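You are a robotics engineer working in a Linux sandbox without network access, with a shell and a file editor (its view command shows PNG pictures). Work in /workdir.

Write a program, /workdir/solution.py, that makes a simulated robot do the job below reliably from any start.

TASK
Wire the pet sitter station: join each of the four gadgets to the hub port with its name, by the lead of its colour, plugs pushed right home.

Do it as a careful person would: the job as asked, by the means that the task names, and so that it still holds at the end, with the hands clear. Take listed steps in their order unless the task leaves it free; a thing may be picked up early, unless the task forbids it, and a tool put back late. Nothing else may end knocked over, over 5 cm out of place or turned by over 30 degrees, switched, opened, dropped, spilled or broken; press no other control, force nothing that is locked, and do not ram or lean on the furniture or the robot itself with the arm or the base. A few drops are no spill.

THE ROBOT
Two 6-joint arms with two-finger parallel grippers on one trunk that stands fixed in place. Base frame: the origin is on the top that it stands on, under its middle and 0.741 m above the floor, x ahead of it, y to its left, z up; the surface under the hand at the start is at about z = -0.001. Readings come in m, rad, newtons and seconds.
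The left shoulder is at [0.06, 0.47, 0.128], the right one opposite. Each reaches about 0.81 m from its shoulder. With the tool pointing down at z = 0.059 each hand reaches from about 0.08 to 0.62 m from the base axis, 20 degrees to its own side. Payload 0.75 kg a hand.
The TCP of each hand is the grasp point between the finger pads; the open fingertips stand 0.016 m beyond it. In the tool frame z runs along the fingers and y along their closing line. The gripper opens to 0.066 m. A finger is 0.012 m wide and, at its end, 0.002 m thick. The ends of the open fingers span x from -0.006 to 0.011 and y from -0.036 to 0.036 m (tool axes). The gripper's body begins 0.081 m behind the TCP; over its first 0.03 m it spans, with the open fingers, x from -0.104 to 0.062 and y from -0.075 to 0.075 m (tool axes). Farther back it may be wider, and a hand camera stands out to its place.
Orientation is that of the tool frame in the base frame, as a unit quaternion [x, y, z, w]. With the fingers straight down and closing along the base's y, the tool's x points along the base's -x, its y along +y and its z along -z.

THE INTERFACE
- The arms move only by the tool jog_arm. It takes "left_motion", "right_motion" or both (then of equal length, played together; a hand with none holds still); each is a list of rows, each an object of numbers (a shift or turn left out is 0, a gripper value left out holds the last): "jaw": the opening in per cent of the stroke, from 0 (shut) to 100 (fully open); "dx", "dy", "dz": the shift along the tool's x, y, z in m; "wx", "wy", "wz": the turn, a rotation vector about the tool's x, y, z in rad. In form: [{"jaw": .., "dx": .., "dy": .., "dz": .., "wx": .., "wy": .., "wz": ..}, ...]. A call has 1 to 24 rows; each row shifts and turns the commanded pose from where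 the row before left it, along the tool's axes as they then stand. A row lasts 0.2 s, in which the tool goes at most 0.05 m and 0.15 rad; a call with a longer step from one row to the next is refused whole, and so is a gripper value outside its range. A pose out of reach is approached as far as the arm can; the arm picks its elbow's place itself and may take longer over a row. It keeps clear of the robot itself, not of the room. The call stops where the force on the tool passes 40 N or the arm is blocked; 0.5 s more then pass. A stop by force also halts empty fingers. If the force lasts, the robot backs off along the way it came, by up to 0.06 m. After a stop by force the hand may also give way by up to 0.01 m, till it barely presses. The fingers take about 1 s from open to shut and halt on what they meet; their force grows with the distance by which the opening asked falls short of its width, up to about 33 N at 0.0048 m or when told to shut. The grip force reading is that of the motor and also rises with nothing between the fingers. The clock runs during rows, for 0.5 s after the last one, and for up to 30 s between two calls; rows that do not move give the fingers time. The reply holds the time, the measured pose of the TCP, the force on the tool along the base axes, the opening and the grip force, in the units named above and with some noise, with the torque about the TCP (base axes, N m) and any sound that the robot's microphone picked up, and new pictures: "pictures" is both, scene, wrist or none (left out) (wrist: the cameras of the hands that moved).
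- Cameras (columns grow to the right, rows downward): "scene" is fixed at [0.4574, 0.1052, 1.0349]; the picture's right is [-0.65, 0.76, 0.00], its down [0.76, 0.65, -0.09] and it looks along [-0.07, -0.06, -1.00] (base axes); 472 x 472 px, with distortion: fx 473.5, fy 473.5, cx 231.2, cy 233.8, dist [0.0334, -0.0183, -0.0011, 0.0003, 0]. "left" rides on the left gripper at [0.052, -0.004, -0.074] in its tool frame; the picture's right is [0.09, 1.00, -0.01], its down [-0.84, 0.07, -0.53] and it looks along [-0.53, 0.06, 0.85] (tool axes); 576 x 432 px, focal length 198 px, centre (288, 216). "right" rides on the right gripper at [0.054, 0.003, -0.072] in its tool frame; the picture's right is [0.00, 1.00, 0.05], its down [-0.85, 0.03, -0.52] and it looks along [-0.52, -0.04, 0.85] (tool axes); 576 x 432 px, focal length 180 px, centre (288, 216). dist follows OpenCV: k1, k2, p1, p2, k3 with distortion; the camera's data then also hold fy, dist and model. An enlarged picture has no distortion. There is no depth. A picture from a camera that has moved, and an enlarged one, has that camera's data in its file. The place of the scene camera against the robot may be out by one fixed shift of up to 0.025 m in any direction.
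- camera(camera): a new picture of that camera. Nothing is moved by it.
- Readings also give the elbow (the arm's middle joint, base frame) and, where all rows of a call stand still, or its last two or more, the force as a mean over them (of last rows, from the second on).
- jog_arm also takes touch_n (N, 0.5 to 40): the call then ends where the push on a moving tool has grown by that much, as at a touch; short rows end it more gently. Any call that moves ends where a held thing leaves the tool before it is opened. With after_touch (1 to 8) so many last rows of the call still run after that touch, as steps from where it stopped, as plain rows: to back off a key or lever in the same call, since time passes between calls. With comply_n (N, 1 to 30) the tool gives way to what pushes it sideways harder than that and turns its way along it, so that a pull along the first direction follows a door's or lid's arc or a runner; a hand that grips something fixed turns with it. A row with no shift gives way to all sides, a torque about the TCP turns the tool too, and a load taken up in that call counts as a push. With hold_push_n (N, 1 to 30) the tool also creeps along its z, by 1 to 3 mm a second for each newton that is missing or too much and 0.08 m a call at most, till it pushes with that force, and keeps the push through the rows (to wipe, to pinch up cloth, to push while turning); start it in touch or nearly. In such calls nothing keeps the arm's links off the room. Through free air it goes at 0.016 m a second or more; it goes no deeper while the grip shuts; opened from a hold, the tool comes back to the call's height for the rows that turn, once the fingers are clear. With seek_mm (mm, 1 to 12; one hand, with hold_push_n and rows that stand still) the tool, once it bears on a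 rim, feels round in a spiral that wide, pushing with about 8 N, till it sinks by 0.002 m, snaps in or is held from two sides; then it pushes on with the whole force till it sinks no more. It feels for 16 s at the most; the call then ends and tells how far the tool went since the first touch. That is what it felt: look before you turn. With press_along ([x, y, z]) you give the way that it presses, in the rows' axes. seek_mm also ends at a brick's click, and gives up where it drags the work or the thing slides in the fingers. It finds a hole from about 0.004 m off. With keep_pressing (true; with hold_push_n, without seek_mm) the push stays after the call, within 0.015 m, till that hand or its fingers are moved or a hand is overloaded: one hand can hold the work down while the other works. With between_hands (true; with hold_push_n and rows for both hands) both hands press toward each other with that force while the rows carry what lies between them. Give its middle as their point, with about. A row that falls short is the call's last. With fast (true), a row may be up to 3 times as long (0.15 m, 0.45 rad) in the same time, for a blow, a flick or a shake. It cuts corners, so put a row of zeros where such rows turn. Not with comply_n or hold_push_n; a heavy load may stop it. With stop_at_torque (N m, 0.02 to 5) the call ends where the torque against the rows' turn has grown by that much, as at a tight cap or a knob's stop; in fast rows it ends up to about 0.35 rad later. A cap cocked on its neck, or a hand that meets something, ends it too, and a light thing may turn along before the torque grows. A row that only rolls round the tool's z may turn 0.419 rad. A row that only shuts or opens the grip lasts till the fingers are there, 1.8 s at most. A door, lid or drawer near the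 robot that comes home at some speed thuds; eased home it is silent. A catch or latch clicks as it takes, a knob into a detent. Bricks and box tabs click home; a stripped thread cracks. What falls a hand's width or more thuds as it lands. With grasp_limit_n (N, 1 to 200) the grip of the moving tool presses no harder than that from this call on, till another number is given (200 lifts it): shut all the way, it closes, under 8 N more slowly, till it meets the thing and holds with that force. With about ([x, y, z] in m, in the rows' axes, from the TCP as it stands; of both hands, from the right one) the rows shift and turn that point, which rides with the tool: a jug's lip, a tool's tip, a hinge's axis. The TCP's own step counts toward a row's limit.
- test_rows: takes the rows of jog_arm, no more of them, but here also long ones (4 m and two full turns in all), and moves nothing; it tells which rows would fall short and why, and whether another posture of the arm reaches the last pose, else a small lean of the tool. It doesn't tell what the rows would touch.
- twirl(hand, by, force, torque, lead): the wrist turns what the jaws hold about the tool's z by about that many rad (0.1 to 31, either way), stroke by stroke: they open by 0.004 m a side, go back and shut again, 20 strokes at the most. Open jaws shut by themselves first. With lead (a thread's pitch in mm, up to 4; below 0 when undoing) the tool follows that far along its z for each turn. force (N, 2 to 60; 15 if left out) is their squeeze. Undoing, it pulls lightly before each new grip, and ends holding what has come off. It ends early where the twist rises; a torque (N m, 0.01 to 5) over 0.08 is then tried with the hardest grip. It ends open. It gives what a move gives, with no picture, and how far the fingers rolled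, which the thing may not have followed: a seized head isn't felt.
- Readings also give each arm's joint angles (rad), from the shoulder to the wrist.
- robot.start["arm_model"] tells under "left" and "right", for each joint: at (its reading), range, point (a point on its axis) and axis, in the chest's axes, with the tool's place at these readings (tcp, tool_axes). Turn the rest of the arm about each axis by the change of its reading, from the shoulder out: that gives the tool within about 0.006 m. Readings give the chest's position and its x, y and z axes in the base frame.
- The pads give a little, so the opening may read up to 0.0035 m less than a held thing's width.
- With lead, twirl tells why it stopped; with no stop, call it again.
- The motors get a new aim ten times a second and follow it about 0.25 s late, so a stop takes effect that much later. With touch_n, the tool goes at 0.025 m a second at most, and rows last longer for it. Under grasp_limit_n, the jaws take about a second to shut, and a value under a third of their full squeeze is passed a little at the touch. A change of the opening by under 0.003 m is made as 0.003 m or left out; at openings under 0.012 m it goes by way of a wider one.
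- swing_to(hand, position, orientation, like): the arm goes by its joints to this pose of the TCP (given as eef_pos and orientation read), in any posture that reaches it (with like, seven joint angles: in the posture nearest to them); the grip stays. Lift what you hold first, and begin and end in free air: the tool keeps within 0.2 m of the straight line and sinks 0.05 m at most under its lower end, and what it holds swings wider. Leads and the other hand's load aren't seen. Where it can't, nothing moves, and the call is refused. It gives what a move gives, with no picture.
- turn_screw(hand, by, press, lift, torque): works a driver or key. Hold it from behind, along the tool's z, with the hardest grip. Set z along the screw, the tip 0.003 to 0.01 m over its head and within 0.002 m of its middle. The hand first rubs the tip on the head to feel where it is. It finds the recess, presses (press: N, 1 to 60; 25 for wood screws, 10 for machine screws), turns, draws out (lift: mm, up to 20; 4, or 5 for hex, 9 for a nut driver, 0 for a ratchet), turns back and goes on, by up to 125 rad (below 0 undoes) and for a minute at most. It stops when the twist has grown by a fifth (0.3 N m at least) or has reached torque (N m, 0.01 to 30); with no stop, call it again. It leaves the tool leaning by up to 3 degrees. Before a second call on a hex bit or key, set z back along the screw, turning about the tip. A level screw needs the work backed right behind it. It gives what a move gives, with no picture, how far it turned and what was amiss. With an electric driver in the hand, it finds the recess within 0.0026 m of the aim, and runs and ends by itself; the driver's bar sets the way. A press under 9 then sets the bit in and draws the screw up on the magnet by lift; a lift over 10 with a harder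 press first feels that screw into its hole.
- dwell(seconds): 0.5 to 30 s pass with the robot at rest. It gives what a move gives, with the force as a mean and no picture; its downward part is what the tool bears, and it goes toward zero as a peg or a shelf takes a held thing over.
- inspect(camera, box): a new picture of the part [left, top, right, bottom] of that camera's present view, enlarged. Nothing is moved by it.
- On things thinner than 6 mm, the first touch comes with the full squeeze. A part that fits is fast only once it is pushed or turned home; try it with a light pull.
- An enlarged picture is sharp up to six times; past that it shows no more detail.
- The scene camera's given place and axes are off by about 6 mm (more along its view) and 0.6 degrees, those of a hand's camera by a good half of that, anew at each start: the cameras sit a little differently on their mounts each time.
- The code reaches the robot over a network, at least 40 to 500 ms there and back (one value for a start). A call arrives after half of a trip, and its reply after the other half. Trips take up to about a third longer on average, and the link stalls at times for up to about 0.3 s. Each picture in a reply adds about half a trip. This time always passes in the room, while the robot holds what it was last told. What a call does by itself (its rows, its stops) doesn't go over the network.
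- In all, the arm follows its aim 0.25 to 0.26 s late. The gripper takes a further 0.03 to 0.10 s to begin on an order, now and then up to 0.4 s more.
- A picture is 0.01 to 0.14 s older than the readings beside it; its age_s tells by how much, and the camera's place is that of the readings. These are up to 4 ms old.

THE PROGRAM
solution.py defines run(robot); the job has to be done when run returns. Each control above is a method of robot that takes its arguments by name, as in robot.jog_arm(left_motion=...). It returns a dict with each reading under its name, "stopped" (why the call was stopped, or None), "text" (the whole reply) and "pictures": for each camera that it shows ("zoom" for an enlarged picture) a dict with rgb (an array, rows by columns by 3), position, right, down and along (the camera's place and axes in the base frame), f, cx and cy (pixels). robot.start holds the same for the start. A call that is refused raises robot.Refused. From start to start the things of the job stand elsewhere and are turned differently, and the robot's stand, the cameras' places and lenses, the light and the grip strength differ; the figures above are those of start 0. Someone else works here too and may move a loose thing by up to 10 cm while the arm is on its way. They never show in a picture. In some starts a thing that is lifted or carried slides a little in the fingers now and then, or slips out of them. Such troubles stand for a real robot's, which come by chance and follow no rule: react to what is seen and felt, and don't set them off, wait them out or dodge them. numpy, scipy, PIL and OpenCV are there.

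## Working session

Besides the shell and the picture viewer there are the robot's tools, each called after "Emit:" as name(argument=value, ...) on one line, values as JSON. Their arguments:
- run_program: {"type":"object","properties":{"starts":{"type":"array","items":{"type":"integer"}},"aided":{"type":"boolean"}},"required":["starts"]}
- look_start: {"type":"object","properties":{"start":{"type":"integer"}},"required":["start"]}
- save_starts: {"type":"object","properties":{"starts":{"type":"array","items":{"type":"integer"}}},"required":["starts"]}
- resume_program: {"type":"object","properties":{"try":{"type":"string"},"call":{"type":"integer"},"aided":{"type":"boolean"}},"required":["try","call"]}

Start 0 reads:
time: 0.0
left_eef_pos: [0.2924, 0.2015, 0.3114]
left_orientation: [0.0, 1.0, 0.008, -0.007]
left_wrist_force: [0.0, 0.7, 0.7]
left_torque: [0.04, 0.02, 0.02]
left_width: 0.0659
left_finger_force: 0.1
left_joint angles: [0.857, 0.042, 0.0, 1.239, 0.0, 1.881, 0.857]
left_elbow: [0.1071, 0.4159, 0.425]
right_eef_pos: [0.282, -0.0568, 0.2882]
right_orientation: [-0.005, 1.0, -0.01, -0.005]
right_wrist_force: [-0.7, 0.5, -0.3]
right_torque: [0.02, -0.01, -0.01]
right_width: 0.0659
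right_finger_force: 0.0
right_joint angles: [1.077, 0.534, 0.0, 0.579, 0.002, 2.049, 1.068]
right_elbow: [0.1571, -0.29, 0.3561]
chest position: [-0.0, -0.0, 0.1281]
chest axes: [[1.0, 0.0004, 0.0], [-0.0004, 1.0, 0.0], [0.0, 0.0, 1.0]]
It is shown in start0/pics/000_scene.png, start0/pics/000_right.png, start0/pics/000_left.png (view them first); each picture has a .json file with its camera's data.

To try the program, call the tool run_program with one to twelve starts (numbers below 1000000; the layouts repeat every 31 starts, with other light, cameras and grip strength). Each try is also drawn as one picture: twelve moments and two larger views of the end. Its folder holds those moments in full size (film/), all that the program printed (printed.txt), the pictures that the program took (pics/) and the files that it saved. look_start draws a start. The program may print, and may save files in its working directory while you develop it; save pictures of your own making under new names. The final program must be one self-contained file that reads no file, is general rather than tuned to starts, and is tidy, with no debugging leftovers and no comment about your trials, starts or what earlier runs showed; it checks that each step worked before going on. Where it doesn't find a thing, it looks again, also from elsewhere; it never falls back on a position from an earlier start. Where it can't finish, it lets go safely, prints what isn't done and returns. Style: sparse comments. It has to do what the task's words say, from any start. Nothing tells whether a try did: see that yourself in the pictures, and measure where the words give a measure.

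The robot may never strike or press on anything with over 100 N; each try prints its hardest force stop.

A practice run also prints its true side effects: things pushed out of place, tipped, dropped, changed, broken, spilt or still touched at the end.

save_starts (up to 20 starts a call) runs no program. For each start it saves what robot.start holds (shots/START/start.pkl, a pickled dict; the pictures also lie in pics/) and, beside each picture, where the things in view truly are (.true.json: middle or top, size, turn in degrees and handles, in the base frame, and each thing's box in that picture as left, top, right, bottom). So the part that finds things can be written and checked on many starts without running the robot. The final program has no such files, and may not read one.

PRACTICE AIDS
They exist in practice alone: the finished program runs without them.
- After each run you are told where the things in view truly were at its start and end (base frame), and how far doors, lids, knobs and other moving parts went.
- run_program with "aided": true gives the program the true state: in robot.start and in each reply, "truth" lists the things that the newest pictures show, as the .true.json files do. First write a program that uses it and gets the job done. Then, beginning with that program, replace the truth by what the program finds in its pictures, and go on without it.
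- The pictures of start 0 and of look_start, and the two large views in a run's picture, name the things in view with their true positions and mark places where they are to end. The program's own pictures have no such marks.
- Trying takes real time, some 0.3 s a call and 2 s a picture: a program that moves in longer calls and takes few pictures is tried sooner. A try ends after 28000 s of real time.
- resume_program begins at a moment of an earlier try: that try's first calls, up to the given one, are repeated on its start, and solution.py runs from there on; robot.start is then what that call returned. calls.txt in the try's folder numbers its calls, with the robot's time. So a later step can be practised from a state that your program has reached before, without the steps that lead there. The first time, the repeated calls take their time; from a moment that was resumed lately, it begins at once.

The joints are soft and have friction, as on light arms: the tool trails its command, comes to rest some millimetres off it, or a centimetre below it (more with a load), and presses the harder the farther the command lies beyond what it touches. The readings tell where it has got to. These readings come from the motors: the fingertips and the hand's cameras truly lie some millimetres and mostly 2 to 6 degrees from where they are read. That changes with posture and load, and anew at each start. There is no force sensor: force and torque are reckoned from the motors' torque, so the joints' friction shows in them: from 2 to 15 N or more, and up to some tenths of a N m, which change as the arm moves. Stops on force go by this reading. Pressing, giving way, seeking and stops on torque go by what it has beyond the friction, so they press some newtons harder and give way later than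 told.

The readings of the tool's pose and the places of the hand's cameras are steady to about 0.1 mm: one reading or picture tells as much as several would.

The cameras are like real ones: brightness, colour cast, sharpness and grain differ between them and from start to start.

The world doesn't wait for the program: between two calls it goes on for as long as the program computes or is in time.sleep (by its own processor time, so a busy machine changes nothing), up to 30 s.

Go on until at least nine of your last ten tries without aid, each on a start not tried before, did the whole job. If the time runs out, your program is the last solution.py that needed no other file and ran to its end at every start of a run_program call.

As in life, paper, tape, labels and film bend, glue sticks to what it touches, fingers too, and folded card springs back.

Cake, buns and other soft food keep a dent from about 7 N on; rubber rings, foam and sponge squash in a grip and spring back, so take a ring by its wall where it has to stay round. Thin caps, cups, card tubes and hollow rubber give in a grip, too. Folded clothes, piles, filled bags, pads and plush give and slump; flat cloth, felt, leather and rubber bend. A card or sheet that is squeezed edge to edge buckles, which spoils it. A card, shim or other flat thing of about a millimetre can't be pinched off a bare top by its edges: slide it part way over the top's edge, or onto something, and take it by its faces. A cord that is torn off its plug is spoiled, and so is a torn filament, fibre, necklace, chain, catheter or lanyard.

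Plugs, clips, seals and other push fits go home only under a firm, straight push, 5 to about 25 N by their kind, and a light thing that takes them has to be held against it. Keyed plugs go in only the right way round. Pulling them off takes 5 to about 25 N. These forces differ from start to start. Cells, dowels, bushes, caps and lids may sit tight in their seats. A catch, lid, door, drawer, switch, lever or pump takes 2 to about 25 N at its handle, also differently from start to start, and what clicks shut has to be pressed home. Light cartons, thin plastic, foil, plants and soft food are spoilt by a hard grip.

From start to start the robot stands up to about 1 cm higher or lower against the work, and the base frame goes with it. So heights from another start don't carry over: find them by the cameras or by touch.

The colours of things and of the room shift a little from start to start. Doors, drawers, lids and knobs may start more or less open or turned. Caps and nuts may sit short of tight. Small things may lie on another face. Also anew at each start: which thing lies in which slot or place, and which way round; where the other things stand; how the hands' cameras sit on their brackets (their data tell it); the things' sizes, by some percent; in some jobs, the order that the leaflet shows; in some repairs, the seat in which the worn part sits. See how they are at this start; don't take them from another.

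```bash
cd /workdir && ls -laR . | head -50 && cat start0/pics/*.json; nproc; free -g; python3 -c "import cv2, scipy, numpy; print(cv2.__version__, scipy.__version__, numpy.__version__)"; pip list 2>/dev/null
```

```text
.:
total 16
drwxr-xr-x  4 agent agent 4096 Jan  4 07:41 .
drwxr-xr-x 22 root  root  4096 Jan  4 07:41 ..
drwxr-xr-x  2 agent agent 4096 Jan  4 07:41 pics
drwxr-xr-x  3 agent agent 4096 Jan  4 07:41 start0

./pics:
total 8
drwxr-xr-x 2 agent agent 4096 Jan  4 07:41 .
drwxr-xr-x 4 agent agent 4096 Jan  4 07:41 ..

./start0:
total 12
drwxr-xr-x 3 agent agent 4096 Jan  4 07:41 .
drwxr-xr-x 4 agent agent 4096 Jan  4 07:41 ..
drwxr-xr-x 2 agent agent 4096 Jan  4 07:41 pics

./start0/pics:
total 1076
drwxr-xr-x 2 agent agent   4096 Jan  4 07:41 .
drwxr-xr-x 3 agent agent   4096 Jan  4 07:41 ..
-rw-r--r-- 1 agent agent    198 Jan  1  1970 000_left.json
-rw-r--r-- 1 agent agent 347235 Jan  1  1970 000_left.png
-rw-r--r-- 1 agent agent    201 Jan  1  1970 000_right.json
-rw-r--r-- 1 agent agent 381808 Jan  1  1970 000_right.png
-rw-r--r-- 1 agent agent    275 Jan  1  1970 000_scene.json
-rw-r--r-- 1 agent agent 344613 Jan  1  1970 000_scene.png
{"position": [0.2422, 0.1965, 0.3866], "right": [-0.0895, 0.9956, 0.0284], "down": [0.8529, 0.0618, 0.5184], "along": [0.5144, 0.0706, -0.8547], "f": 197.5, "cx": 288.0, "cy": 216.0, "age_s": 0.036}{"position": [0.2287, -0.0522, 0.3602], "right": [-0.0135, 0.9973, -0.0723], "down": [0.8595, 0.0486, 0.5087], "along": [0.5109, -0.0553, -0.8578], "f": 179.7, "cx": 288.0, "cy": 216.0, "age_s": 0.044}{"position": [0.4574, 0.1052, 1.0349], "right": [-0.648, 0.7616, 0.0], "down": [0.7587, 0.6456, -0.087], "along": [-0.0663, -0.0564, -0.9962], "f": 473.5, "cx": 231.2, "cy": 233.8, "fy": 473.5, "dist": [0.0334, -0.0183, -0.0011, 0.0003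, 0], "model": "radial", "age_s": 0.026}2
               total        used        free      shared  buff/cache   available
Mem:               3           0           3           0           0           3
Swap:              0           0           0
4.12.0 1.16.1 2.3.5
```

View /workdir/start0/pics/000_scene.png

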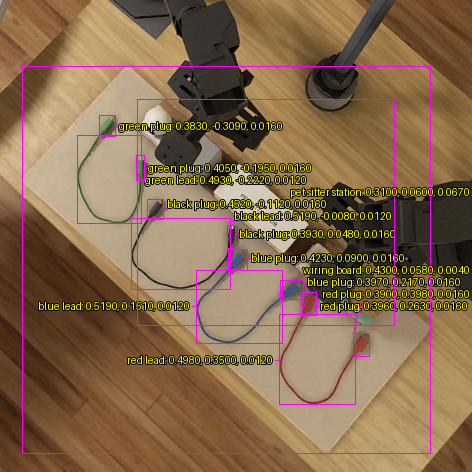

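View /workdir/start0/pics/000_left.png

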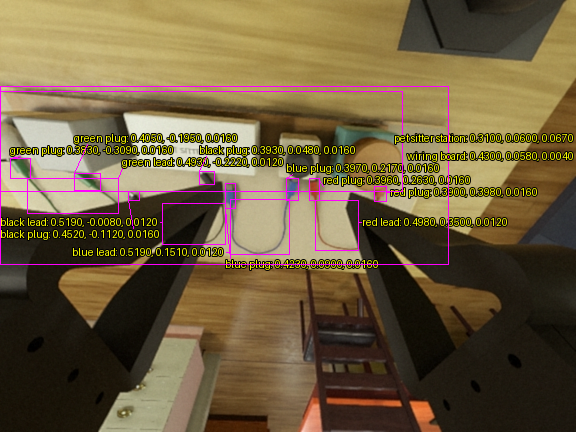

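View /workdir/start0/pics/000_right.png

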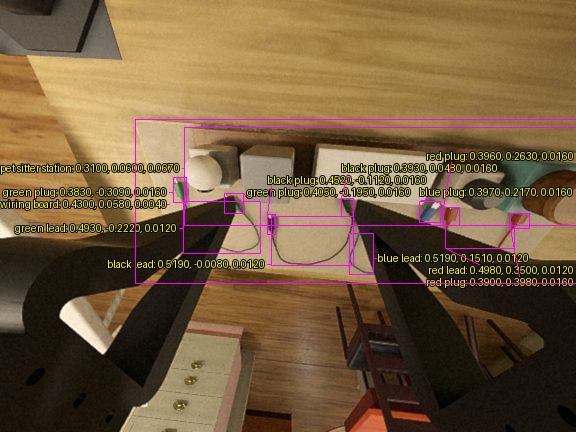

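Emit:
save_starts(starts=[0,1,2,3,4,5,6,7,8,9,10,11,12,13,14,15,16,17,18,19])

```text
shots/0: start.pkl, pics/000_scene.true.json, pics/000_right.true.json, pics/000_left.true.json
shots/1: start.pkl, pics/000_scene.true.json, pics/000_right.true.json, pics/000_left.true.json
shots/2: start.pkl, pics/000_scene.true.json, pics/000_right.true.json, pics/000_left.true.json
shots/3: start.pkl, pics/000_scene.true.json, pics/000_right.true.json, pics/000_left.true.json
shots/4: start.pkl, pics/000_scene.true.json, pics/000_right.true.json, pics/000_left.true.json
shots/5: start.pkl, pics/000_scene.true.json, pics/000_right.true.json, pics/000_left.true.json
shots/6: start.pkl, pics/000_scene.true.json, pics/000_right.true.json, pics/000_left.true.json
shots/7: start.pkl, pics/000_scene.true.json, pics/000_right.true.json, pics/000_left.true.json
shots/8: start.pkl, pics/000_scene.true.json, pics/000_right.true.json, pics/000_left.true.json
shots/9: start.pkl, pics/000_scene.true.json, pics/000_right.true.json, pics/000_left.true.json
shots/10: start.pkl, pics/000_scene.true.json, pics/000_right.true.json, pics/000_left.true.json
shots/11: start.pkl, pics/000_scene.true.json, pics/000_right.true.json, pics/000_left.true.json
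shots/12: start.pkl, pics/000_scene.true.json, pics/000_right.true.json, pics/000_left.true.json
shots/13: start.pkl, pics/000_scene.true.json, pics/000_right.true.json, pics/000_left.true.json
shots/14: start.pkl, pics/000_scene.true.json, pics/000_right.true.json, pics/000_left.true.json
shots/15: start.pkl, pics/000_scene.true.json, pics/000_right.true.json, pics/000_left.true.json
shots/16: start.pkl, pics/000_scene.true.json, pics/000_right.true.json, pics/000_left.true.json
shots/17: start.pkl, pics/000_scene.true.json, pics/000_right.true.json, pics/000_left.true.json
shots/18: start.pkl, pics/000_scene.true.json, pics/000_right.true.json, pics/000_left.true.json
shots/19: start.pkl, pics/000_scene.true.json, pics/000_right.true.json, pics/000_left.true.json
```

Emit:
save_starts(starts=[20,21,22,23,24,25,26,27,28,29,30])

```text
shots/20: start.pkl, pics/000_scene.true.json, pics/000_right.true.json, pics/000_left.true.json
shots/21: start.pkl, pics/000_scene.true.json, pics/000_right.true.json, pics/000_left.true.json
shots/22: start.pkl, pics/000_scene.true.json, pics/000_right.true.json, pics/000_left.true.json
shots/23: start.pkl, pics/000_scene.true.json, pics/000_right.true.json, pics/000_left.true.json
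shots/24: start.pkl, pics/000_scene.true.json, pics/000_right.true.json, pics/000_left.true.json
shots/25: start.pkl, pics/000_scene.true.json, pics/000_right.true.json, pics/000_left.true.json
shots/26: start.pkl, pics/000_scene.true.json, pics/000_right.true.json, pics/000_left.true.json
shots/27: start.pkl, pics/000_scene.true.json, pics/000_right.true.json, pics/000_left.true.json
shots/28: start.pkl, pics/000_scene.true.json, pics/000_right.true.json, pics/000_left.true.json
shots/29: start.pkl, pics/000_scene.true.json, pics/000_right.true.json, pics/000_left.true.json
shots/30: start.pkl, pics/000_scene.true.json, pics/000_right.true.json, pics/000_left.true.json
```

```bash
cd /workdir && ls -R shots/0 && cat shots/0/pics/000_scene.true.json && python3 -c "
import pickle
d=pickle.load(open('shots/0/start.pkl','rb'))
for k,v in d.items():
    if k=='pictures':
        for c,p in v.items(): print(c,{a:(b if a!='rgb' else b.shape) for a,b in p.items()})
    else: print(k,v)
"; python3 -c "help('modules')" 2>/dev/null | head -120; which gcc g++ cc
```

```text
shots/0:
pics
start.pkl

shots/0/pics:
000_left.json
000_left.png
000_left.true.json
000_right.json
000_right.png
000_right.true.json
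000_scene.json
000_scene.png
000_scene.true.json
{"time_s": 0.0, "things": [{"name": "green lead", "centre": [0.493, -0.222, 0.012], "corners": [[0.408, -0.307, 0.016], [0.506, -0.286, 0.011], [0.529, -0.158, 0.011], [0.436, -0.17, 0.014]], "top_z": 0.016, "box": [77, 135, 141, 223]}, {"name": "green plug", "centre": [0.383, -0.309, 0.016], "size": [0.014, 0.014, 0.055], "yaw": 95.0, "tilt": 90, "foot_top_z": [0.009, 0.022], "box": [99, 115, 115, 136]}, {"name": "green plug", "centre": [0.405, -0.195, 0.016], "size": [0.014, 0.014, 0.055], "yaw": 130.0, "tilt": 90, "foot_top_z": [0.009, 0.022], "box": [136, 155, 144, 180]}, {"name": "black lead", "centre": [0.519, -0.008, 0.012], "corners": [[0.413, 0.06, 0.016], [0.476, -0.11, 0.016], [0.567, -0.075, 0.011], [0.513, 0.061, 0.011]], "top_z": 0.016, "box": [131, 218, 230, 289]}, {"name": "black plug", "centre": [0.452, -0.112, 0.016], "size": [0.014, 0.014, 0.051], "yaw": 95.0, "tilt": 90, "foot_top_z": [0.009, 0.022], "box": [147, 199, 163, 219]}, {"name": "black plug", "centre": [0.393, 0.048, 0.016], "size": [0.014, 0.014, 0.051], "yaw": 120.0, "tilt": 90, "foot_top_z": [0.009, 0.022], "box": [227, 225, 235, 248]}, {"name": "blue lead", "centre": [0.519, 0.151, 0.012], "corners": [[0.421, 0.212, 0.016], [0.448, 0.09, 0.016], [0.557, 0.095, 0.011], [0.563, 0.189, 0.011]], "top_z": 0.016, "box": [196, 270, 282, 343]}, {"name": "blue plug", "centre": [0.423, 0.09, 0.016], "size": [0.017, 0.014, 0.054], "yaw": 89.0, "tilt": 90, "foot_top_z": [0.009, 0.022], "box": [228, 249, 247, 270]}, {"name": "blue plug", "centre": [0.397, 0.217, 0.016], "size": [0.017, 0.014, 0.054], "yaw": 78.0, "tilt": 90, "foot_top_z": [0.009, 0.022], "box": [280, 280, 303, 299]}, {"name": "red lead", "centre": [0.498, 0.35, 0.012], "corners": [[0.413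, 0.4, 0.016], [0.418, 0.268, 0.016], [0.539, 0.309, 0.011], [0.534, 0.409, 0.011]], "top_z": 0.016, "box": [279, 314, 355, 404]}, {"name": "red plug", "centre": [0.396, 0.263, 0.016], "size": [0.018, 0.014, 0.05], "yaw": 104.0, "tilt": 90, "foot_top_z": [0.009, 0.022], "box": [302, 292, 316, 315]}, {"name": "red plug", "centre": [0.39, 0.398, 0.016], "size": [0.018, 0.014, 0.05], "yaw": 96.0, "tilt": 90, "foot_top_z": [0.009, 0.022], "box": [353, 333, 369, 356]}, {"name": "pet sitter station", "centre": [0.31, 0.06, 0.067], "size": [0.628, 0.088, 0.117], "yaw": 89.0, "tilt": 0, "foot_top_z": [0.009, 0.125], "box": [137, 99, 394, 325]}, {"name": "wiring board", "centre": [0.43, 0.058, 0.004], "size": [0.86, 0.34, 0.01], "yaw": 89.0, "tilt": 0, "foot_top_z": [-0.001, 0.009], "box": [22, 66, 430, 453]}]}stopped None
text time: 0.0
left_eef_pos: [0.2924, 0.2015, 0.3114]
left_orientation: [0.0, 1.0, 0.008, -0.007]
left_wrist_force: [0.0, 0.7, 0.7]
left_torque: [0.04, 0.02, 0.02]
left_width: 0.0659
left_finger_force: 0.1
left_joint angles: [0.857, 0.042, 0.0, 1.239, 0.0, 1.881, 0.857]
left_elbow: [0.1071, 0.4159, 0.425]
right_eef_pos: [0.282, -0.0568, 0.2882]
right_orientation: [-0.005, 1.0, -0.01, -0.005]
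right_wrist_force: [-0.7, 0.5, -0.3]
right_torque: [0.02, -0.01, -0.01]
right_width: 0.0659
right_finger_force: 0.0
right_joint angles: [1.077, 0.534, 0.0, 0.579, 0.002, 2.049, 1.068]
right_elbow: [0.1571, -0.29, 0.3561]
chest position: [-0.0, -0.0, 0.1281]
chest axes: [[1.0, 0.0004, 0.0], [-0.0004, 1.0, 0.0], [0.0, 0.0, 1.0]]
time 0.0
left_eef_pos [0.2924, 0.2015, 0.3114]
left_orientation [0.0, 1.0, 0.008, -0.007]
left_wrist_force [0.0, 0.7, 0.7]
left_torque [0.04, 0.02, 0.02]
left_width 0.0659
left_finger_force 0.1
left_joint angles [0.857, 0.042, 0.0, 1.239, 0.0, 1.881, 0.857]
left_elbow [0.1071, 0.4159, 0.425]
right_eef_pos [0.282, -0.0568, 0.2882]
right_orientation [-0.005, 1.0, -0.01, -0.005]
right_wrist_force [-0.7, 0.5, -0.3]
right_torque [0.02, -0.01, -0.01]
right_width 0.0659
right_finger_force 0.0
right_joint angles [1.077, 0.534, 0.0, 0.579, 0.002, 2.049, 1.068]
right_elbow [0.1571, -0.29, 0.3561]
chest position [-0.0, -0.0, 0.1281]
chest axes [[1.0, 0.0004, 0.0], [-0.0004, 1.0, 0.0], [0.0, 0.0, 1.0]]
scene {'position': array([0.4574, 0.1052, 1.0349]), 'right': array([-0.648 ,  0.7616,  0.    ]), 'down': array([ 0.7587,  0.6456, -0.087 ]), 'along': array([-0.0663, -0.0564, -0.9962]), 'f': 473.5, 'cx': 231.2, 'cy': 233.8, 'fy': 473.5, 'dist': array([ 0.0334, -0.0183, -0.0011,  0.0003,  0.    ]), 'model': 'radial', 'age_s': 0.026, 'rgb': (472, 472, 3)}
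right {'position': array([ 0.2287, -0.0522,  0.3602]), 'right': array([-0.0135,  0.9973, -0.0723]), 'down': array([0.8595, 0.0486, 0.5087]), 'along': array([ 0.5109, -0.0553, -0.8578]), 'f': 179.7, 'cx': 288.0, 'cy': 216.0, 'age_s': 0.044, 'rgb': (432, 576, 3)}
left {'position': array([0.2422, 0.1965, 0.3866]), 'right': array([-0.0895,  0.9956,  0.0284]), 'down': array([0.8529, 0.0618, 0.5184]), 'along': array([ 0.5144,  0.0706, -0.8547]), 'f': 197.5, 'cx': 288.0, 'cy': 216.0, 'age_s': 0.036, 'rgb': (432, 576, 3)}
arm_model {'left': {'at': [0.85765, 0.04154, 0.0, 1.23971, 0.00035, 1.88234, 0.85713], 'range': [[-3.05433, 3.05433], [-1.81514, 1.22173], [0.0, 0.0], [0.03491, 3.10669], [-3.05433, 3.05433], [-1.8326, 2.19911], [-3.05433, 3.05433]], 'point': [[0.06, 0.47, -0.048], [0.06, 0.47, 0.0], [0.06, 0.47, 0.0], [0.1071, 0.4156, 0.2973], [0.2325, 0.2706, 0.3544], [0.2952, 0.1981, 0.3829], [0.2937, 0.1998, 0.2782]], 'axis': [[0.0, 0.0, -1.0], [0.7563, 0.6542, 0.0], [0.0, 0.0, 0.0], [0.7563, 0.6542, 0.0], [-0.627, 0.7248, -0.2855], [0.7564, 0.6541, -0.0003], [0.0146, -0.0164, 0.9998]], 'slides': [False, False, False, False, False, False, False], 'tcp': [0.2923, 0.2014, 0.1832], 'tool_axes': [[-0.9999, -0.0003, 0.0138], [0.0, 0.9999, 0.0164], [-0.0138, 0.0164, -0.9998]]}, 'right': {'at': [1.07757, 0.53494, 0.0, 0.57997, 0.00105, 2.04919, 1.06779], 'range': [[-3.05433, 3.05433], [-1.81514, 1.22173], [0.0, 0.0], [0.03491, 3.10669], [-3.05433, 3.05433], [-1.8326, 2.19911], [-3.05433, 3.05433]], 'point': [[0.06, -0.47, -0.048], [0.06, -0.47, 0.0], [0.06, -0.47, 0.0], [0.1567, -0.2902, 0.2278], [0.2417, -0.132, 0.3158], [0.2842, -0.0529, 0.3599], [0.283, -0.0549, 0.2551]], 'axis': [[0.0, 0.0, 1.0], [-0.8808, 0.4734, 0.0], [0.0, 0.0, 0.0], [-0.8808, 0.4734, 0.0], [0.4251, 0.7909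, 0.4403], [-0.8811, 0.473, 0.0009], [-0.0115, -0.0194, -0.9997]], 'slides': [False, False, False, False, False, False, False], 'tcp': [0.282, -0.0568, 0.1602], 'tool_axes': [[-0.9999, -0.0093, 0.0109], [-0.0095, 0.9998, -0.0193], [-0.0107, -0.0194, -0.9998]]}}

Please wait a moment while I gather a list of all available modules...

OpenGL              _stat               fcntl               readline
PIL                 _statistics         filecmp             reprlib
__future__          _string             fileinput           resource
__hello__           _strptime           fnmatch             rlcompleter
__phello__          _struct             fractions           robot_link
_abc                _suggestions        fsspec              runpy
_aix_support        _symtable           ftplib              sched
_android_support    _sysconfig          functools           scipy
_apple_support      _sysconfigdata__linux_x86_64-linux-gnu gc                  secrets
_ast                _testbuffer         genericpath         select
_asyncio            _testcapi           getopt              selectors
_bisect             _testclinic         getpass             shelve
_blake2             _testclinic_limited gettext             shlex
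_bz2                _testexternalinspection glfw                shutil
_codecs             _testimportmultiple glob                signal
_codecs_cn          _testinternalcapi   graphlib            site
_codecs_hk          _testlimitedcapi    grp                 smtplib
_codecs_iso2022     _testmultiphase     gzip                socket
_codecs_jp          _testsinglephase    hashlib             socketserver
_codecs_kr          _thread             heapq               sqlite3
_codecs_tw          _threading_local    hmac                sre_compile
_collections        _tokenize           html                sre_constants
_collections_abc    _tracemalloc        http                sre_parse
_colorize           _typing             idlelib             ssl
_compat_pickle      _uuid               imaplib             stat
_compression        _warnings           importlib           statistics
_contextvars        _weakref            importlib_resources string
_csv                _weakrefset         inspect             stringprep
_ctypes             _xxtestfuzz         io                  struct
_ctypes_test        _zoneinfo           ipaddress           subprocess
_curses             abc                 itertools           symtable
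_curses_panel       absl                json                sys
_datetime           antigravity         keyword             sysconfig
_dbm                argparse            linecache           syslog
_decimal            array               locale              tabnanny
_elementtree        ast                 logging             tarfile
_functools          asyncio             lzma                tempfile
_gdbm               atexit              mailbox             termios
_hashlib            base64              marshal             test
_heapq              bdb                 math                textwrap
_imp                binascii            mimetypes           this
_interpchannels     bisect              mmap                threading
_interpqueues       builtins            modulefinder        time
_interpreters       bz2                 mujoco              timeit
_io                 cProfile            multiprocessing     tkinter
_ios_support        calendar            netrc               token
_json               cmath               ntpath              tokenize
_locale             cmd                 nturl2path          tomllib
_lsprof             code                numbers             trace
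_lzma               codecs              numpy               traceback
_markupbase         codeop              opcode              tracemalloc
_md5                collections         operator            tty
_multibytecodec     colorsys            optparse            turtle
_multiprocessing    compileall          os                  turtledemo
_opcode             concurrent          pathlib             types
_opcode_metadata    configparser        pdb                 typing
_operator           contextlib          pickle              typing_extensions
_osx_support        contextvars         pickletools         unicodedata
_pickle             copy                pkgutil             unittest
_posixshmem         copyreg             platform            urllib
_posixsubprocess    csv                 plistlib            uuid
_py_abc             ctypes              poplib              venv
_pydatetime         curses              posix               warnings
_pydecimal          cv2                 posixpath           wave
_pyio               dataclasses         pprint              weakref
_pylong             datetime            profile             webbrowser
_pyrepl             dbm                 pstats              wsgiref
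_queue              decimal             pty                 xml
_random             difflib             pwd                 xmlrpc
_sha1               dis                 py_compile          xxlimited
_sha2               doctest             pyclbr              xxlimited_35
_sha3               email               pydoc               xxsubtype
_signal             encodings           pydoc_data          zipapp
_sitebuiltins       ensurepip           pyexpat             zipfile
_socket             enum                queue               zipimport
_sqlite3            errno               quopri              zipp
_sre                etils               random              zlib
_ssl                faulthandler        re                  zoneinfo

Enter any module name to get more help.  Or, type "modules spam" to search
for modules whose name or summary contain the string "spam".
which: no gcc in (/usr/local/sbin:/usr/local/bin:/usr/sbin:/usr/bin:/sbin:/bin)
which: no g++ in (/usr/local/sbin:/usr/local/bin:/usr/sbin:/usr/bin:/sbin:/bin)
which: no cc in (/usr/local/sbin:/usr/local/bin:/usr/sbin:/usr/bin:/sbin:/bin)
```

```bash
cd /workdir && mkdir -p v && python3 -c "
import pickle,cv2,numpy as np
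ims=[pickle.load(open(f'shots/{i}/start.pkl','rb'))['pictures']['scene']['rgb'] for i in range(31)]
print([im.shape for im in ims])
for k in range(0,30,6):
    m=np.vstack([np.hstack([cv2.resize(im,(620,620),interpolation=cv2.INTER_CUBIC) for im in ims[k+3*r:k+3*r+3]]) for r in range(2)])
    cv2.imwrite(f'v/sc{k}.png',m[...,::-1])
"
```

```text
[(472, 472, 3), (472, 472, 3), (472, 472, 3), (472, 472, 3), (472, 472, 3), (472, 472, 3), (472, 472, 3), (472, 472, 3), (472, 472, 3), (472, 472, 3), (472, 472, 3), (472, 472, 3), (472, 472, 3), (472, 472, 3), (472, 472, 3), (472, 472, 3), (472, 472, 3), (472, 472, 3), (472, 472, 3), (472, 472, 3), (472, 472, 3), (472, 472, 3), (472, 472, 3), (472, 472, 3), (472, 472, 3), (472, 472, 3), (472, 472, 3), (472, 472, 3), (472, 472, 3), (472, 472, 3), (472, 472, 3)]
```

View /workdir/v/sc0.png

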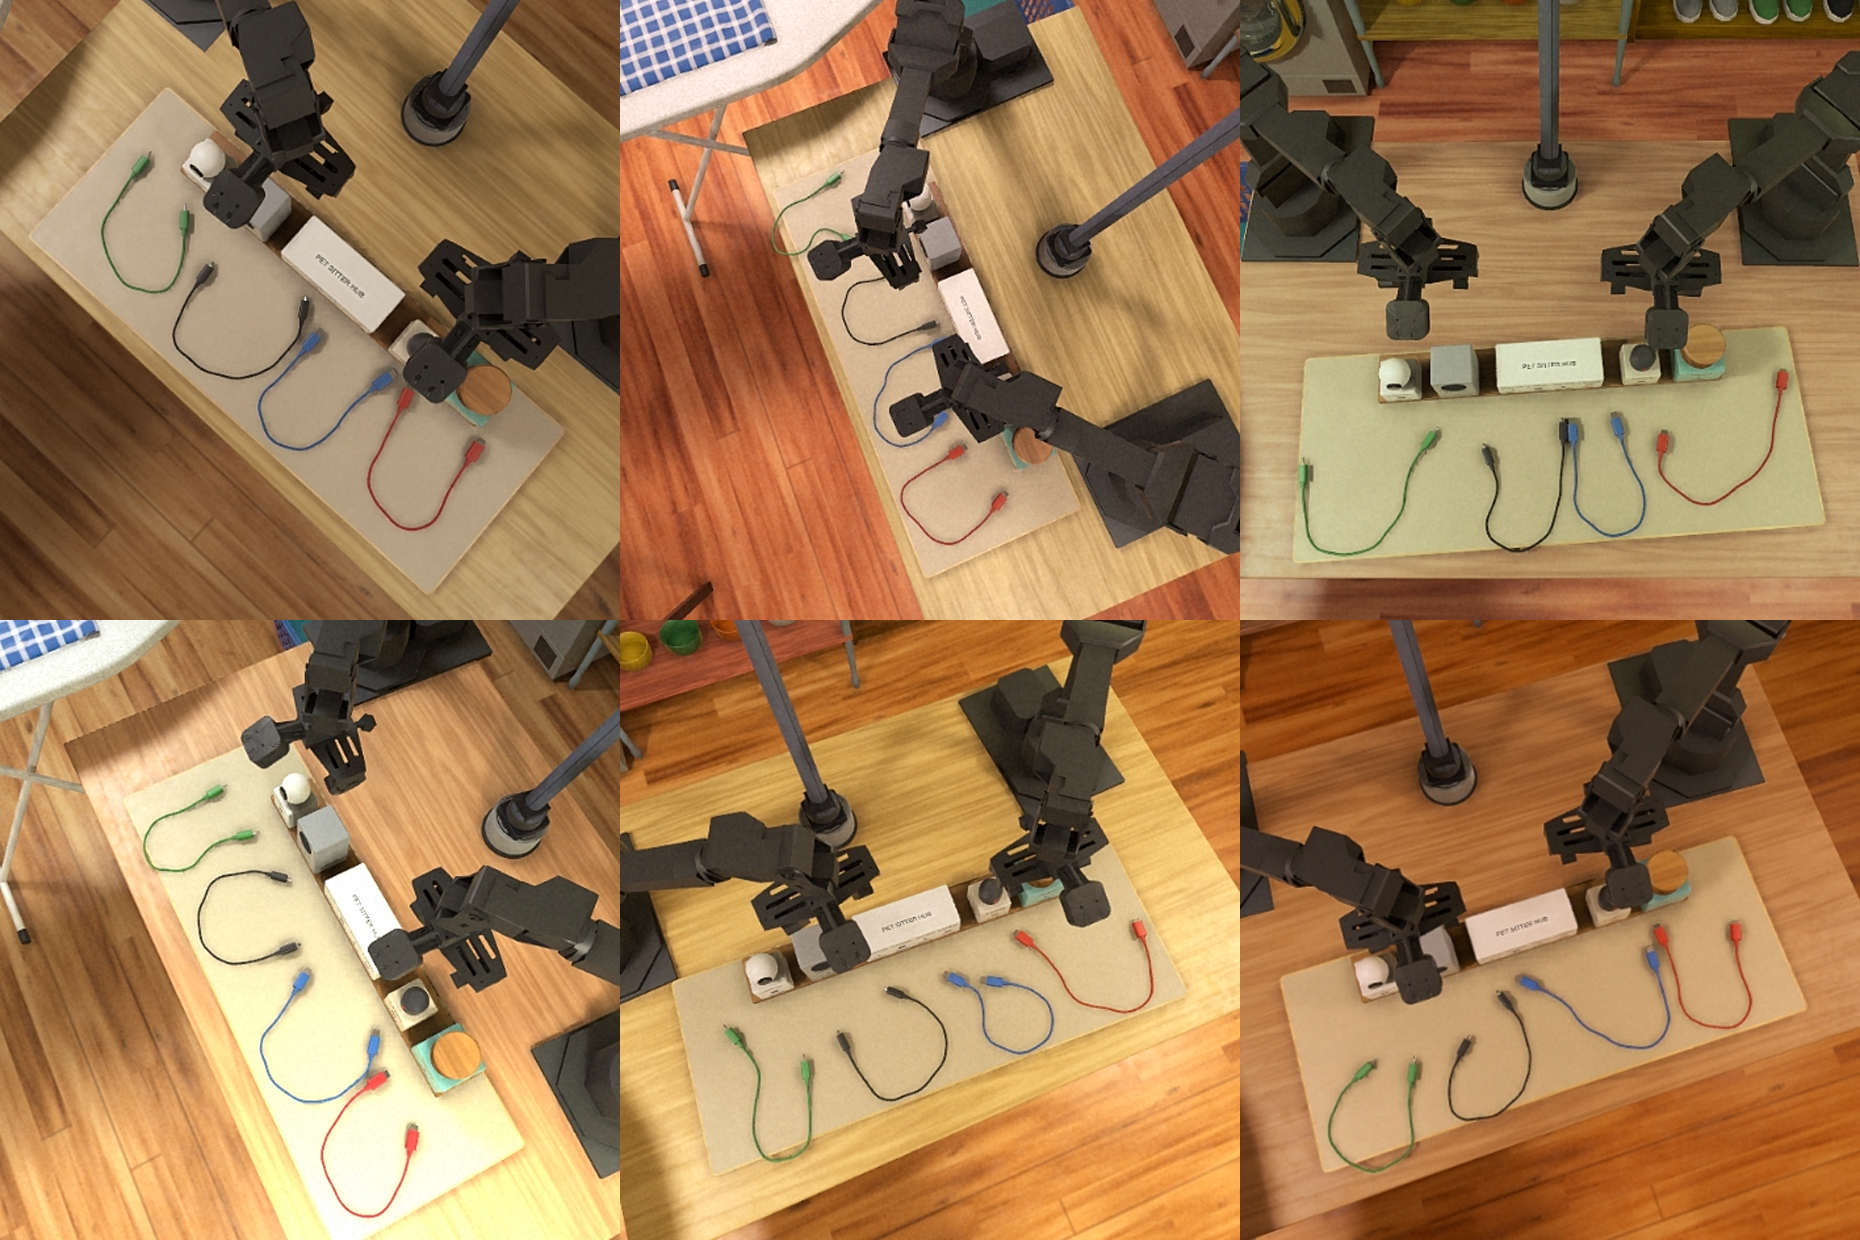

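View /workdir/v/sc6.png

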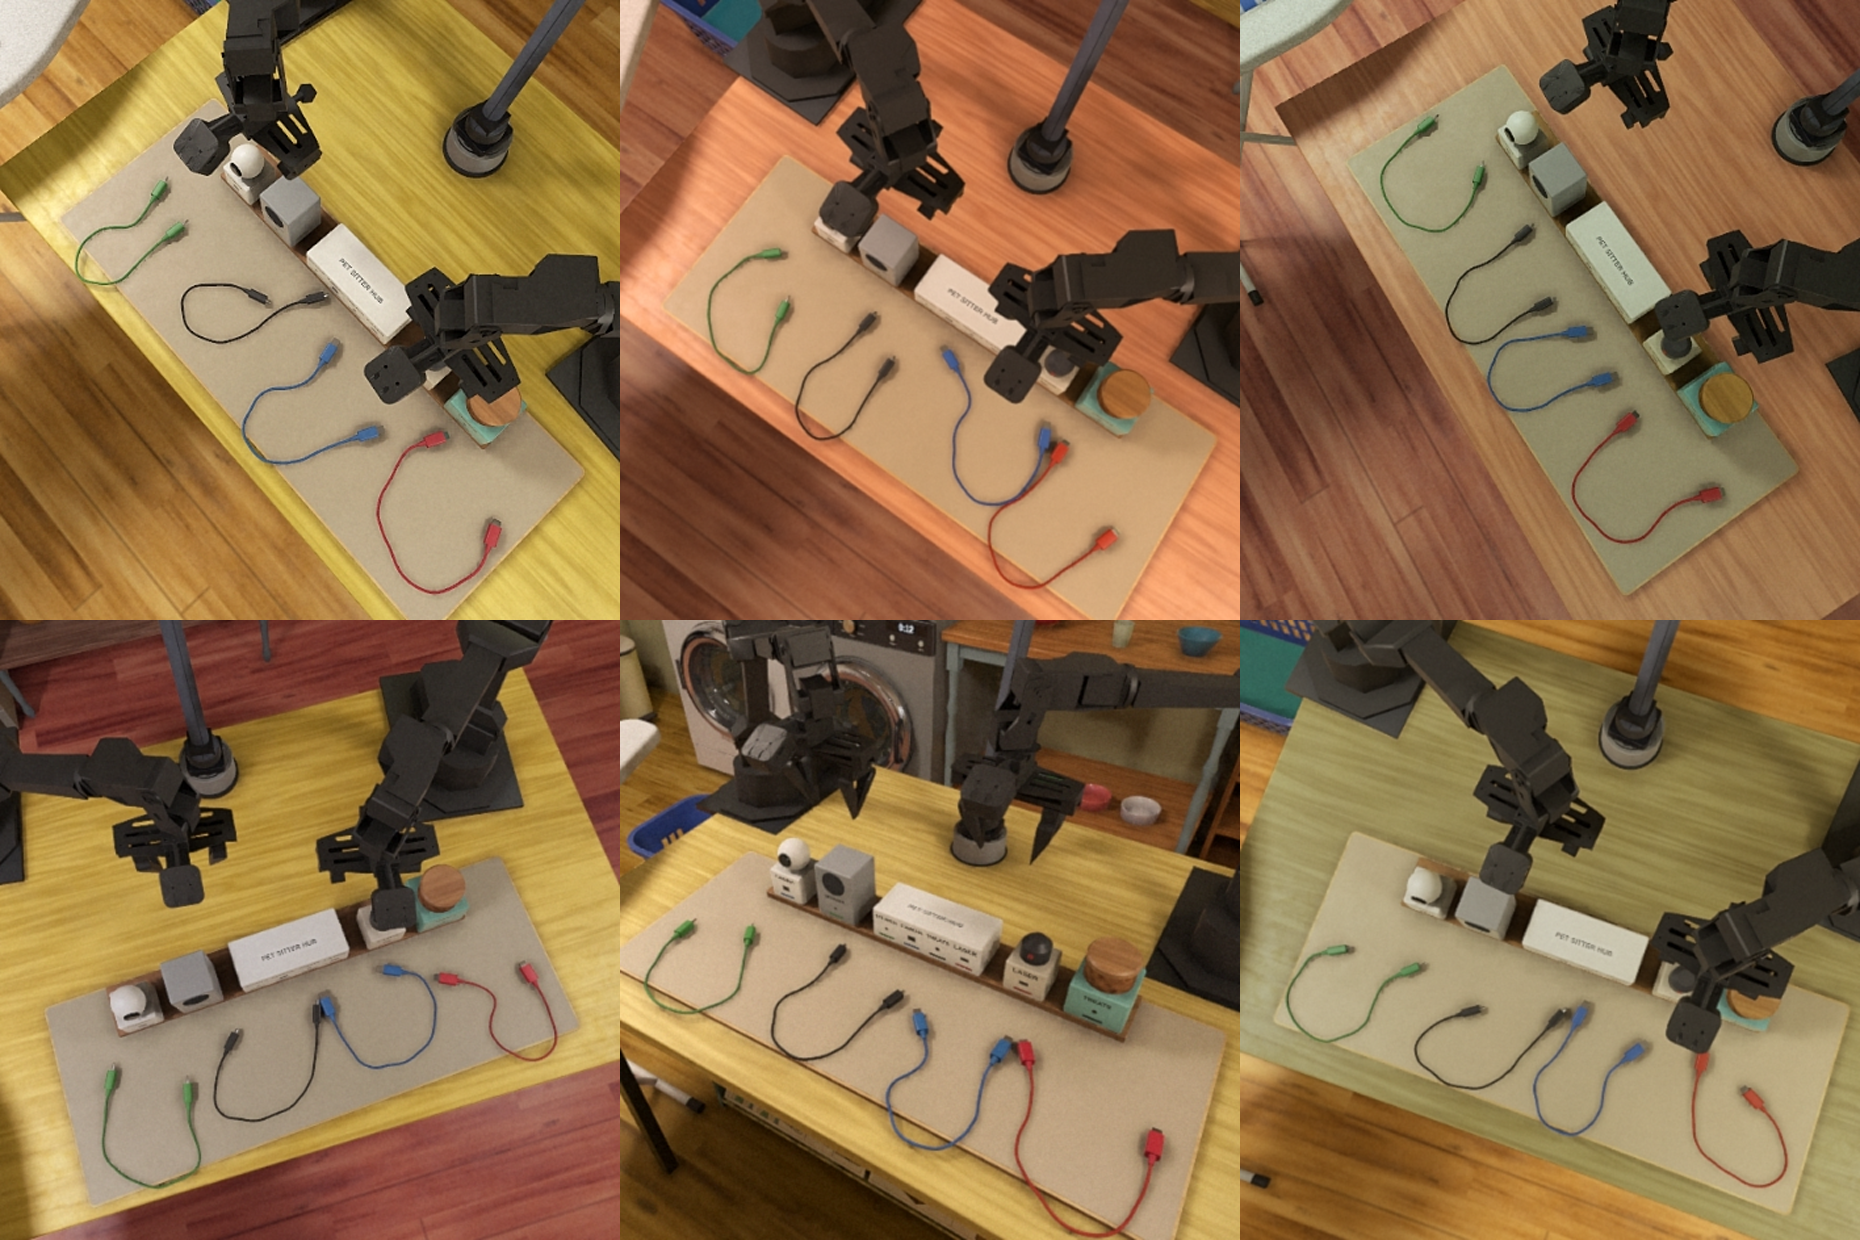

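```bash
cd /workdir && python3 -c "
import json,pickle
for i in range(31):
    T={}
    t=json.load(open(f'shots/{i}/pics/000_scene.true.json'))['things']
    d=pickle.load(open(f'shots/{i}/start.pkl','rb'))
    s=''
    for x in t:
        if 'plug' in x['name']: s+=' %s(%d,%d|%d|%d,%d)'%(x['name'][:3],x['centre'][0]*1000,x['centre'][1]*1000,x.get('yaw',0),x['size'][0]*1000,x['size'][2]*1000)
    print(i,[(x['name'][:8],x['centre'],x.get('size'),x.get('yaw')) for x in t if 'plug' not in x['name'] and 'lead' not in x['name']], d['pictures']['left']['f'], d['pictures']['right']['f'])
    if i<8: print('   ',s)
"
```

```text
0 [('pet sitt', [0.31, 0.06, 0.067], [0.628, 0.088, 0.117], 89.0), ('wiring b', [0.43, 0.058, 0.004], [0.86, 0.34, 0.01], 89.0)] 197.5 179.7
     gre(383,-309|95|14,55) gre(405,-195|130|14,55) bla(452,-112|95|14,51) bla(393,48|120|14,51) blu(423,90|89|17,54) blu(397,217|78|17,54) red(396,263|104|18,50) red(390,398|96|18,50)
1 [('pet sitt', [0.235, 0.053, 0.058], [0.616, 0.087, 0.115], 89.0), ('wiring b', [0.355, 0.05, -0.004], [0.86, 0.34, 0.01], 89.0)] 176.8 214.6
     gre(380,-349|104|13,54) gre(403,-209|36|13,54) bla(317,-101|85|13,50) bla(325,27|83|13,50) blu(318,69|82|16,53) blu(379,210|115|16,53) red(380,283|97|17,49) red(343,404|117|17,49)
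2 [('pet sitt', [0.373, 0.003, 0.059], [0.591, 0.083, 0.11], 94.0), ('wiring b', [0.493, 0.012, -0.001], [0.86, 0.34, 0.01], 94.0)] 170.3 174.8
     gre(555,-402|97|13,52) gre(498,-197|58|13,52) bla(526,-97|113|13,48) bla(483,27|91|13,48) blu(485,44|94|16,51) blu(474,119|105|16,51) red(502,194|79|17,47) red(393,405|76|17,47)
3 [('pet sitt', [0.324, 0.063, 0.058], [0.604, 0.085, 0.112], 93.0), ('wiring b', [0.444, 0.069, -0.003], [0.86, 0.34, 0.01], 93.0)] 181.0 194.0
     gre(474,-289|100|13,53) gre(455,-185|80|13,53) bla(432,-85|50|13,49) bla(470,44|88|13,49) blu(471,105|125|16,52) blu(405,251|142|16,52) red(426,305|100|17,48) red(415,409|142|17,48)
4 [('pet sitt', [0.262, 0.049, 0.058], [0.598, 0.084, 0.111], 84.0), ('wiring b', [0.381, 0.037, -0.003], [0.86, 0.34, 0.01], 84.0)] 194.0 171.8
     gre(311,-303|109|13,52) gre(417,-211|75|13,52) bla(404,-136|92|13,48) bla(364,-20|133|13,48) blu(390,87|126|16,51) blu(422,146|146|16,51) red(377,233|114|17,48) red(452,429|79|17,48)
5 [('pet sitt', [0.323, 0.058, 0.063], [0.602, 0.085, 0.112], 93.0), ('wiring b', [0.443, 0.064, 0.002], [0.86, 0.34, 0.01], 93.0)] 209.6 171.9
     gre(490,-259|29|13,53) gre(514,-183|70|13,53) bla(500,-91|49|13,48) bla(441,-2|113|13,48) blu(422,45|139|16,52) blu(439,267|90|16,52) red(404,295|96|17,48) red(432,423|73|17,48)
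6 [('pet sitt', [0.308, 0.085, 0.057], [0.606, 0.085, 0.113], 95.0), ('wiring b', [0.428, 0.097, -0.004], [0.86, 0.34, 0.01], 95.0)] 192.0 171.4
     gre(473,-253|114|13,53) gre(492,-177|94|13,53) bla(452,-6|26|13,49) bla(381,52|68|13,49) blu(417,135|110|16,52) blu(445,270|70|16,52) red(372,335|71|17,48) red(392,491|120|17,48)
7 [('pet sitt', [0.285, 0.058, 0.059], [0.603, 0.085, 0.112], 91.0), ('wiring b', [0.405, 0.06, -0.002], [0.86, 0.34, 0.01], 91.0)] 172.9 201.9
     gre(401,-270|44|13,53) gre(467,-196|104|13,53) bla(404,-71|85|13,49) bla(446,-1|92|13,49) blu(374,74|156|16,52) blu(390,264|112|16,52) red(398,295|90|17,48) red(463,420|72|17,48)
8 [('pet sitt', [0.401, 0.072, 0.062], [0.628, 0.088, 0.117], 98.0), ('wiring b', [0.52, 0.089, -0.001], [0.86, 0.34, 0.01], 98.0)] 183.2 216.0
9 [('pet sitt', [0.384, 0.096, 0.06], [0.635, 0.089, 0.118], 100.0), ('wiring b', [0.502, 0.118, -0.004], [0.86, 0.34, 0.01], 100.0)] 191.3 177.0
10 [('pet sitt', [0.281, 0.068, 0.066], [0.623, 0.088, 0.116], 91.0), ('wiring b', [0.401, 0.07, 0.004], [0.86, 0.34, 0.01], 91.0)] 206.6 190.4
11 [('pet sitt', [0.357, 0.076, 0.064], [0.609, 0.086, 0.113], 95.0), ('wiring b', [0.476, 0.087, 0.002], [0.86, 0.34, 0.01], 95.0)] 170.9 175.7
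12 [('pet sitt', [0.323, 0.081, 0.066], [0.607, 0.085, 0.113], 98.0), ('wiring b', [0.442, 0.098, 0.004], [0.86, 0.34, 0.01], 98.0)] 182.1 201.4
13 [('pet sitt', [0.235, 0.034, 0.057], [0.596, 0.084, 0.111], 85.0), ('wiring b', [0.354, 0.024, -0.003], [0.86, 0.34, 0.01], 85.0)] 194.0 191.1
14 [('pet sitt', [0.264, 0.047, 0.056], [0.598, 0.084, 0.111], 93.0), ('wiring b', [0.384, 0.053, -0.005], [0.86, 0.34, 0.01], 93.0)] 171.1 202.8
15 [('pet sitt', [0.39, 0.033, 0.067], [0.636, 0.089, 0.118], 92.0), ('wiring b', [0.51, 0.037, 0.003], [0.86, 0.34, 0.01], 92.0)] 186.7 213.4
16 [('pet sitt', [0.191, 0.057, 0.061], [0.622, 0.087, 0.116], 84.0), ('wiring b', [0.311, 0.045, -0.002], [0.86, 0.34, 0.01], 84.0)] 180.3 212.4
17 [('pet sitt', [0.405, 0.071, 0.061], [0.639, 0.09, 0.119], 90.0), ('wiring b', [0.525, 0.07, -0.003], [0.86, 0.34, 0.01], 90.0)] 204.9 205.0
18 [('pet sitt', [0.365, 0.039, 0.057], [0.601, 0.085, 0.112], 87.0), ('wiring b', [0.484, 0.033, -0.004], [0.86, 0.34, 0.01], 87.0)] 204.1 194.7
19 [('pet sitt', [0.43, 0.026, 0.059], [0.621, 0.087, 0.116], 94.0), ('wiring b', [0.55, 0.034, -0.004], [0.86, 0.34, 0.01], 94.0)] 181.3 181.9
20 [('pet sitt', [0.316, 0.082, 0.064], [0.632, 0.089, 0.118], 93.0), ('wiring b', [0.436, 0.088, 0.0], [0.86, 0.34, 0.01], 93.0)] 183.6 178.2
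21 [('pet sitt', [0.401, 0.057, 0.067], [0.633, 0.089, 0.118], 90.0), ('wiring b', [0.521, 0.057, 0.003], [0.86, 0.34, 0.01], 90.0)] 201.8 191.9
22 [('pet sitt', [0.299, 0.088, 0.065], [0.612, 0.086, 0.114], 86.0), ('wiring b', [0.419, 0.08, 0.003], [0.86, 0.34, 0.01], 86.0)] 183.8 174.4
23 [('pet sitt', [0.409, -0.003, 0.058], [0.611, 0.086, 0.114], 83.0), ('wiring b', [0.528, -0.019, -0.004], [0.86, 0.34, 0.01], 83.0)] 194.8 179.6
24 [('pet sitt', [0.332, 0.021, 0.056], [0.599, 0.084, 0.111], 85.0), ('wiring b', [0.451, 0.009, -0.005], [0.86, 0.34, 0.01], 85.0)] 207.4 208.1
25 [('pet sitt', [0.216, 0.023, 0.059], [0.597, 0.084, 0.111], 89.0), ('wiring b', [0.336, 0.021, -0.001], [0.86, 0.34, 0.01], 89.0)] 192.8 173.1
26 [('pet sitt', [0.277, 0.031, 0.057], [0.599, 0.084, 0.111], 90.0), ('wiring b', [0.397, 0.03, -0.003], [0.86, 0.34, 0.01], 90.0)] 213.6 172.5
27 [('pet sitt', [0.411, 0.009, 0.063], [0.598, 0.084, 0.111], 101.0), ('wiring b', [0.529, 0.031, 0.002], [0.86, 0.34, 0.01], 101.0)] 197.6 215.7
28 [('pet sitt', [0.275, 0.061, 0.062], [0.594, 0.083, 0.11], 96.0), ('wiring b', [0.395, 0.073, 0.002], [0.86, 0.34, 0.01], 96.0)] 174.3 195.5
29 [('pet sitt', [0.411, 0.003, 0.064], [0.63, 0.089, 0.117], 85.0), ('wiring b', [0.531, -0.007, 0.001], [0.86, 0.34, 0.01], 85.0)] 170.8 183.4
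30 [('pet sitt', [0.301, 0.049, 0.068], [0.64, 0.09, 0.119], 82.0), ('wiring b', [0.42, 0.033, 0.004], [0.86, 0.34, 0.01], 82.0)] 196.5 206.1
```

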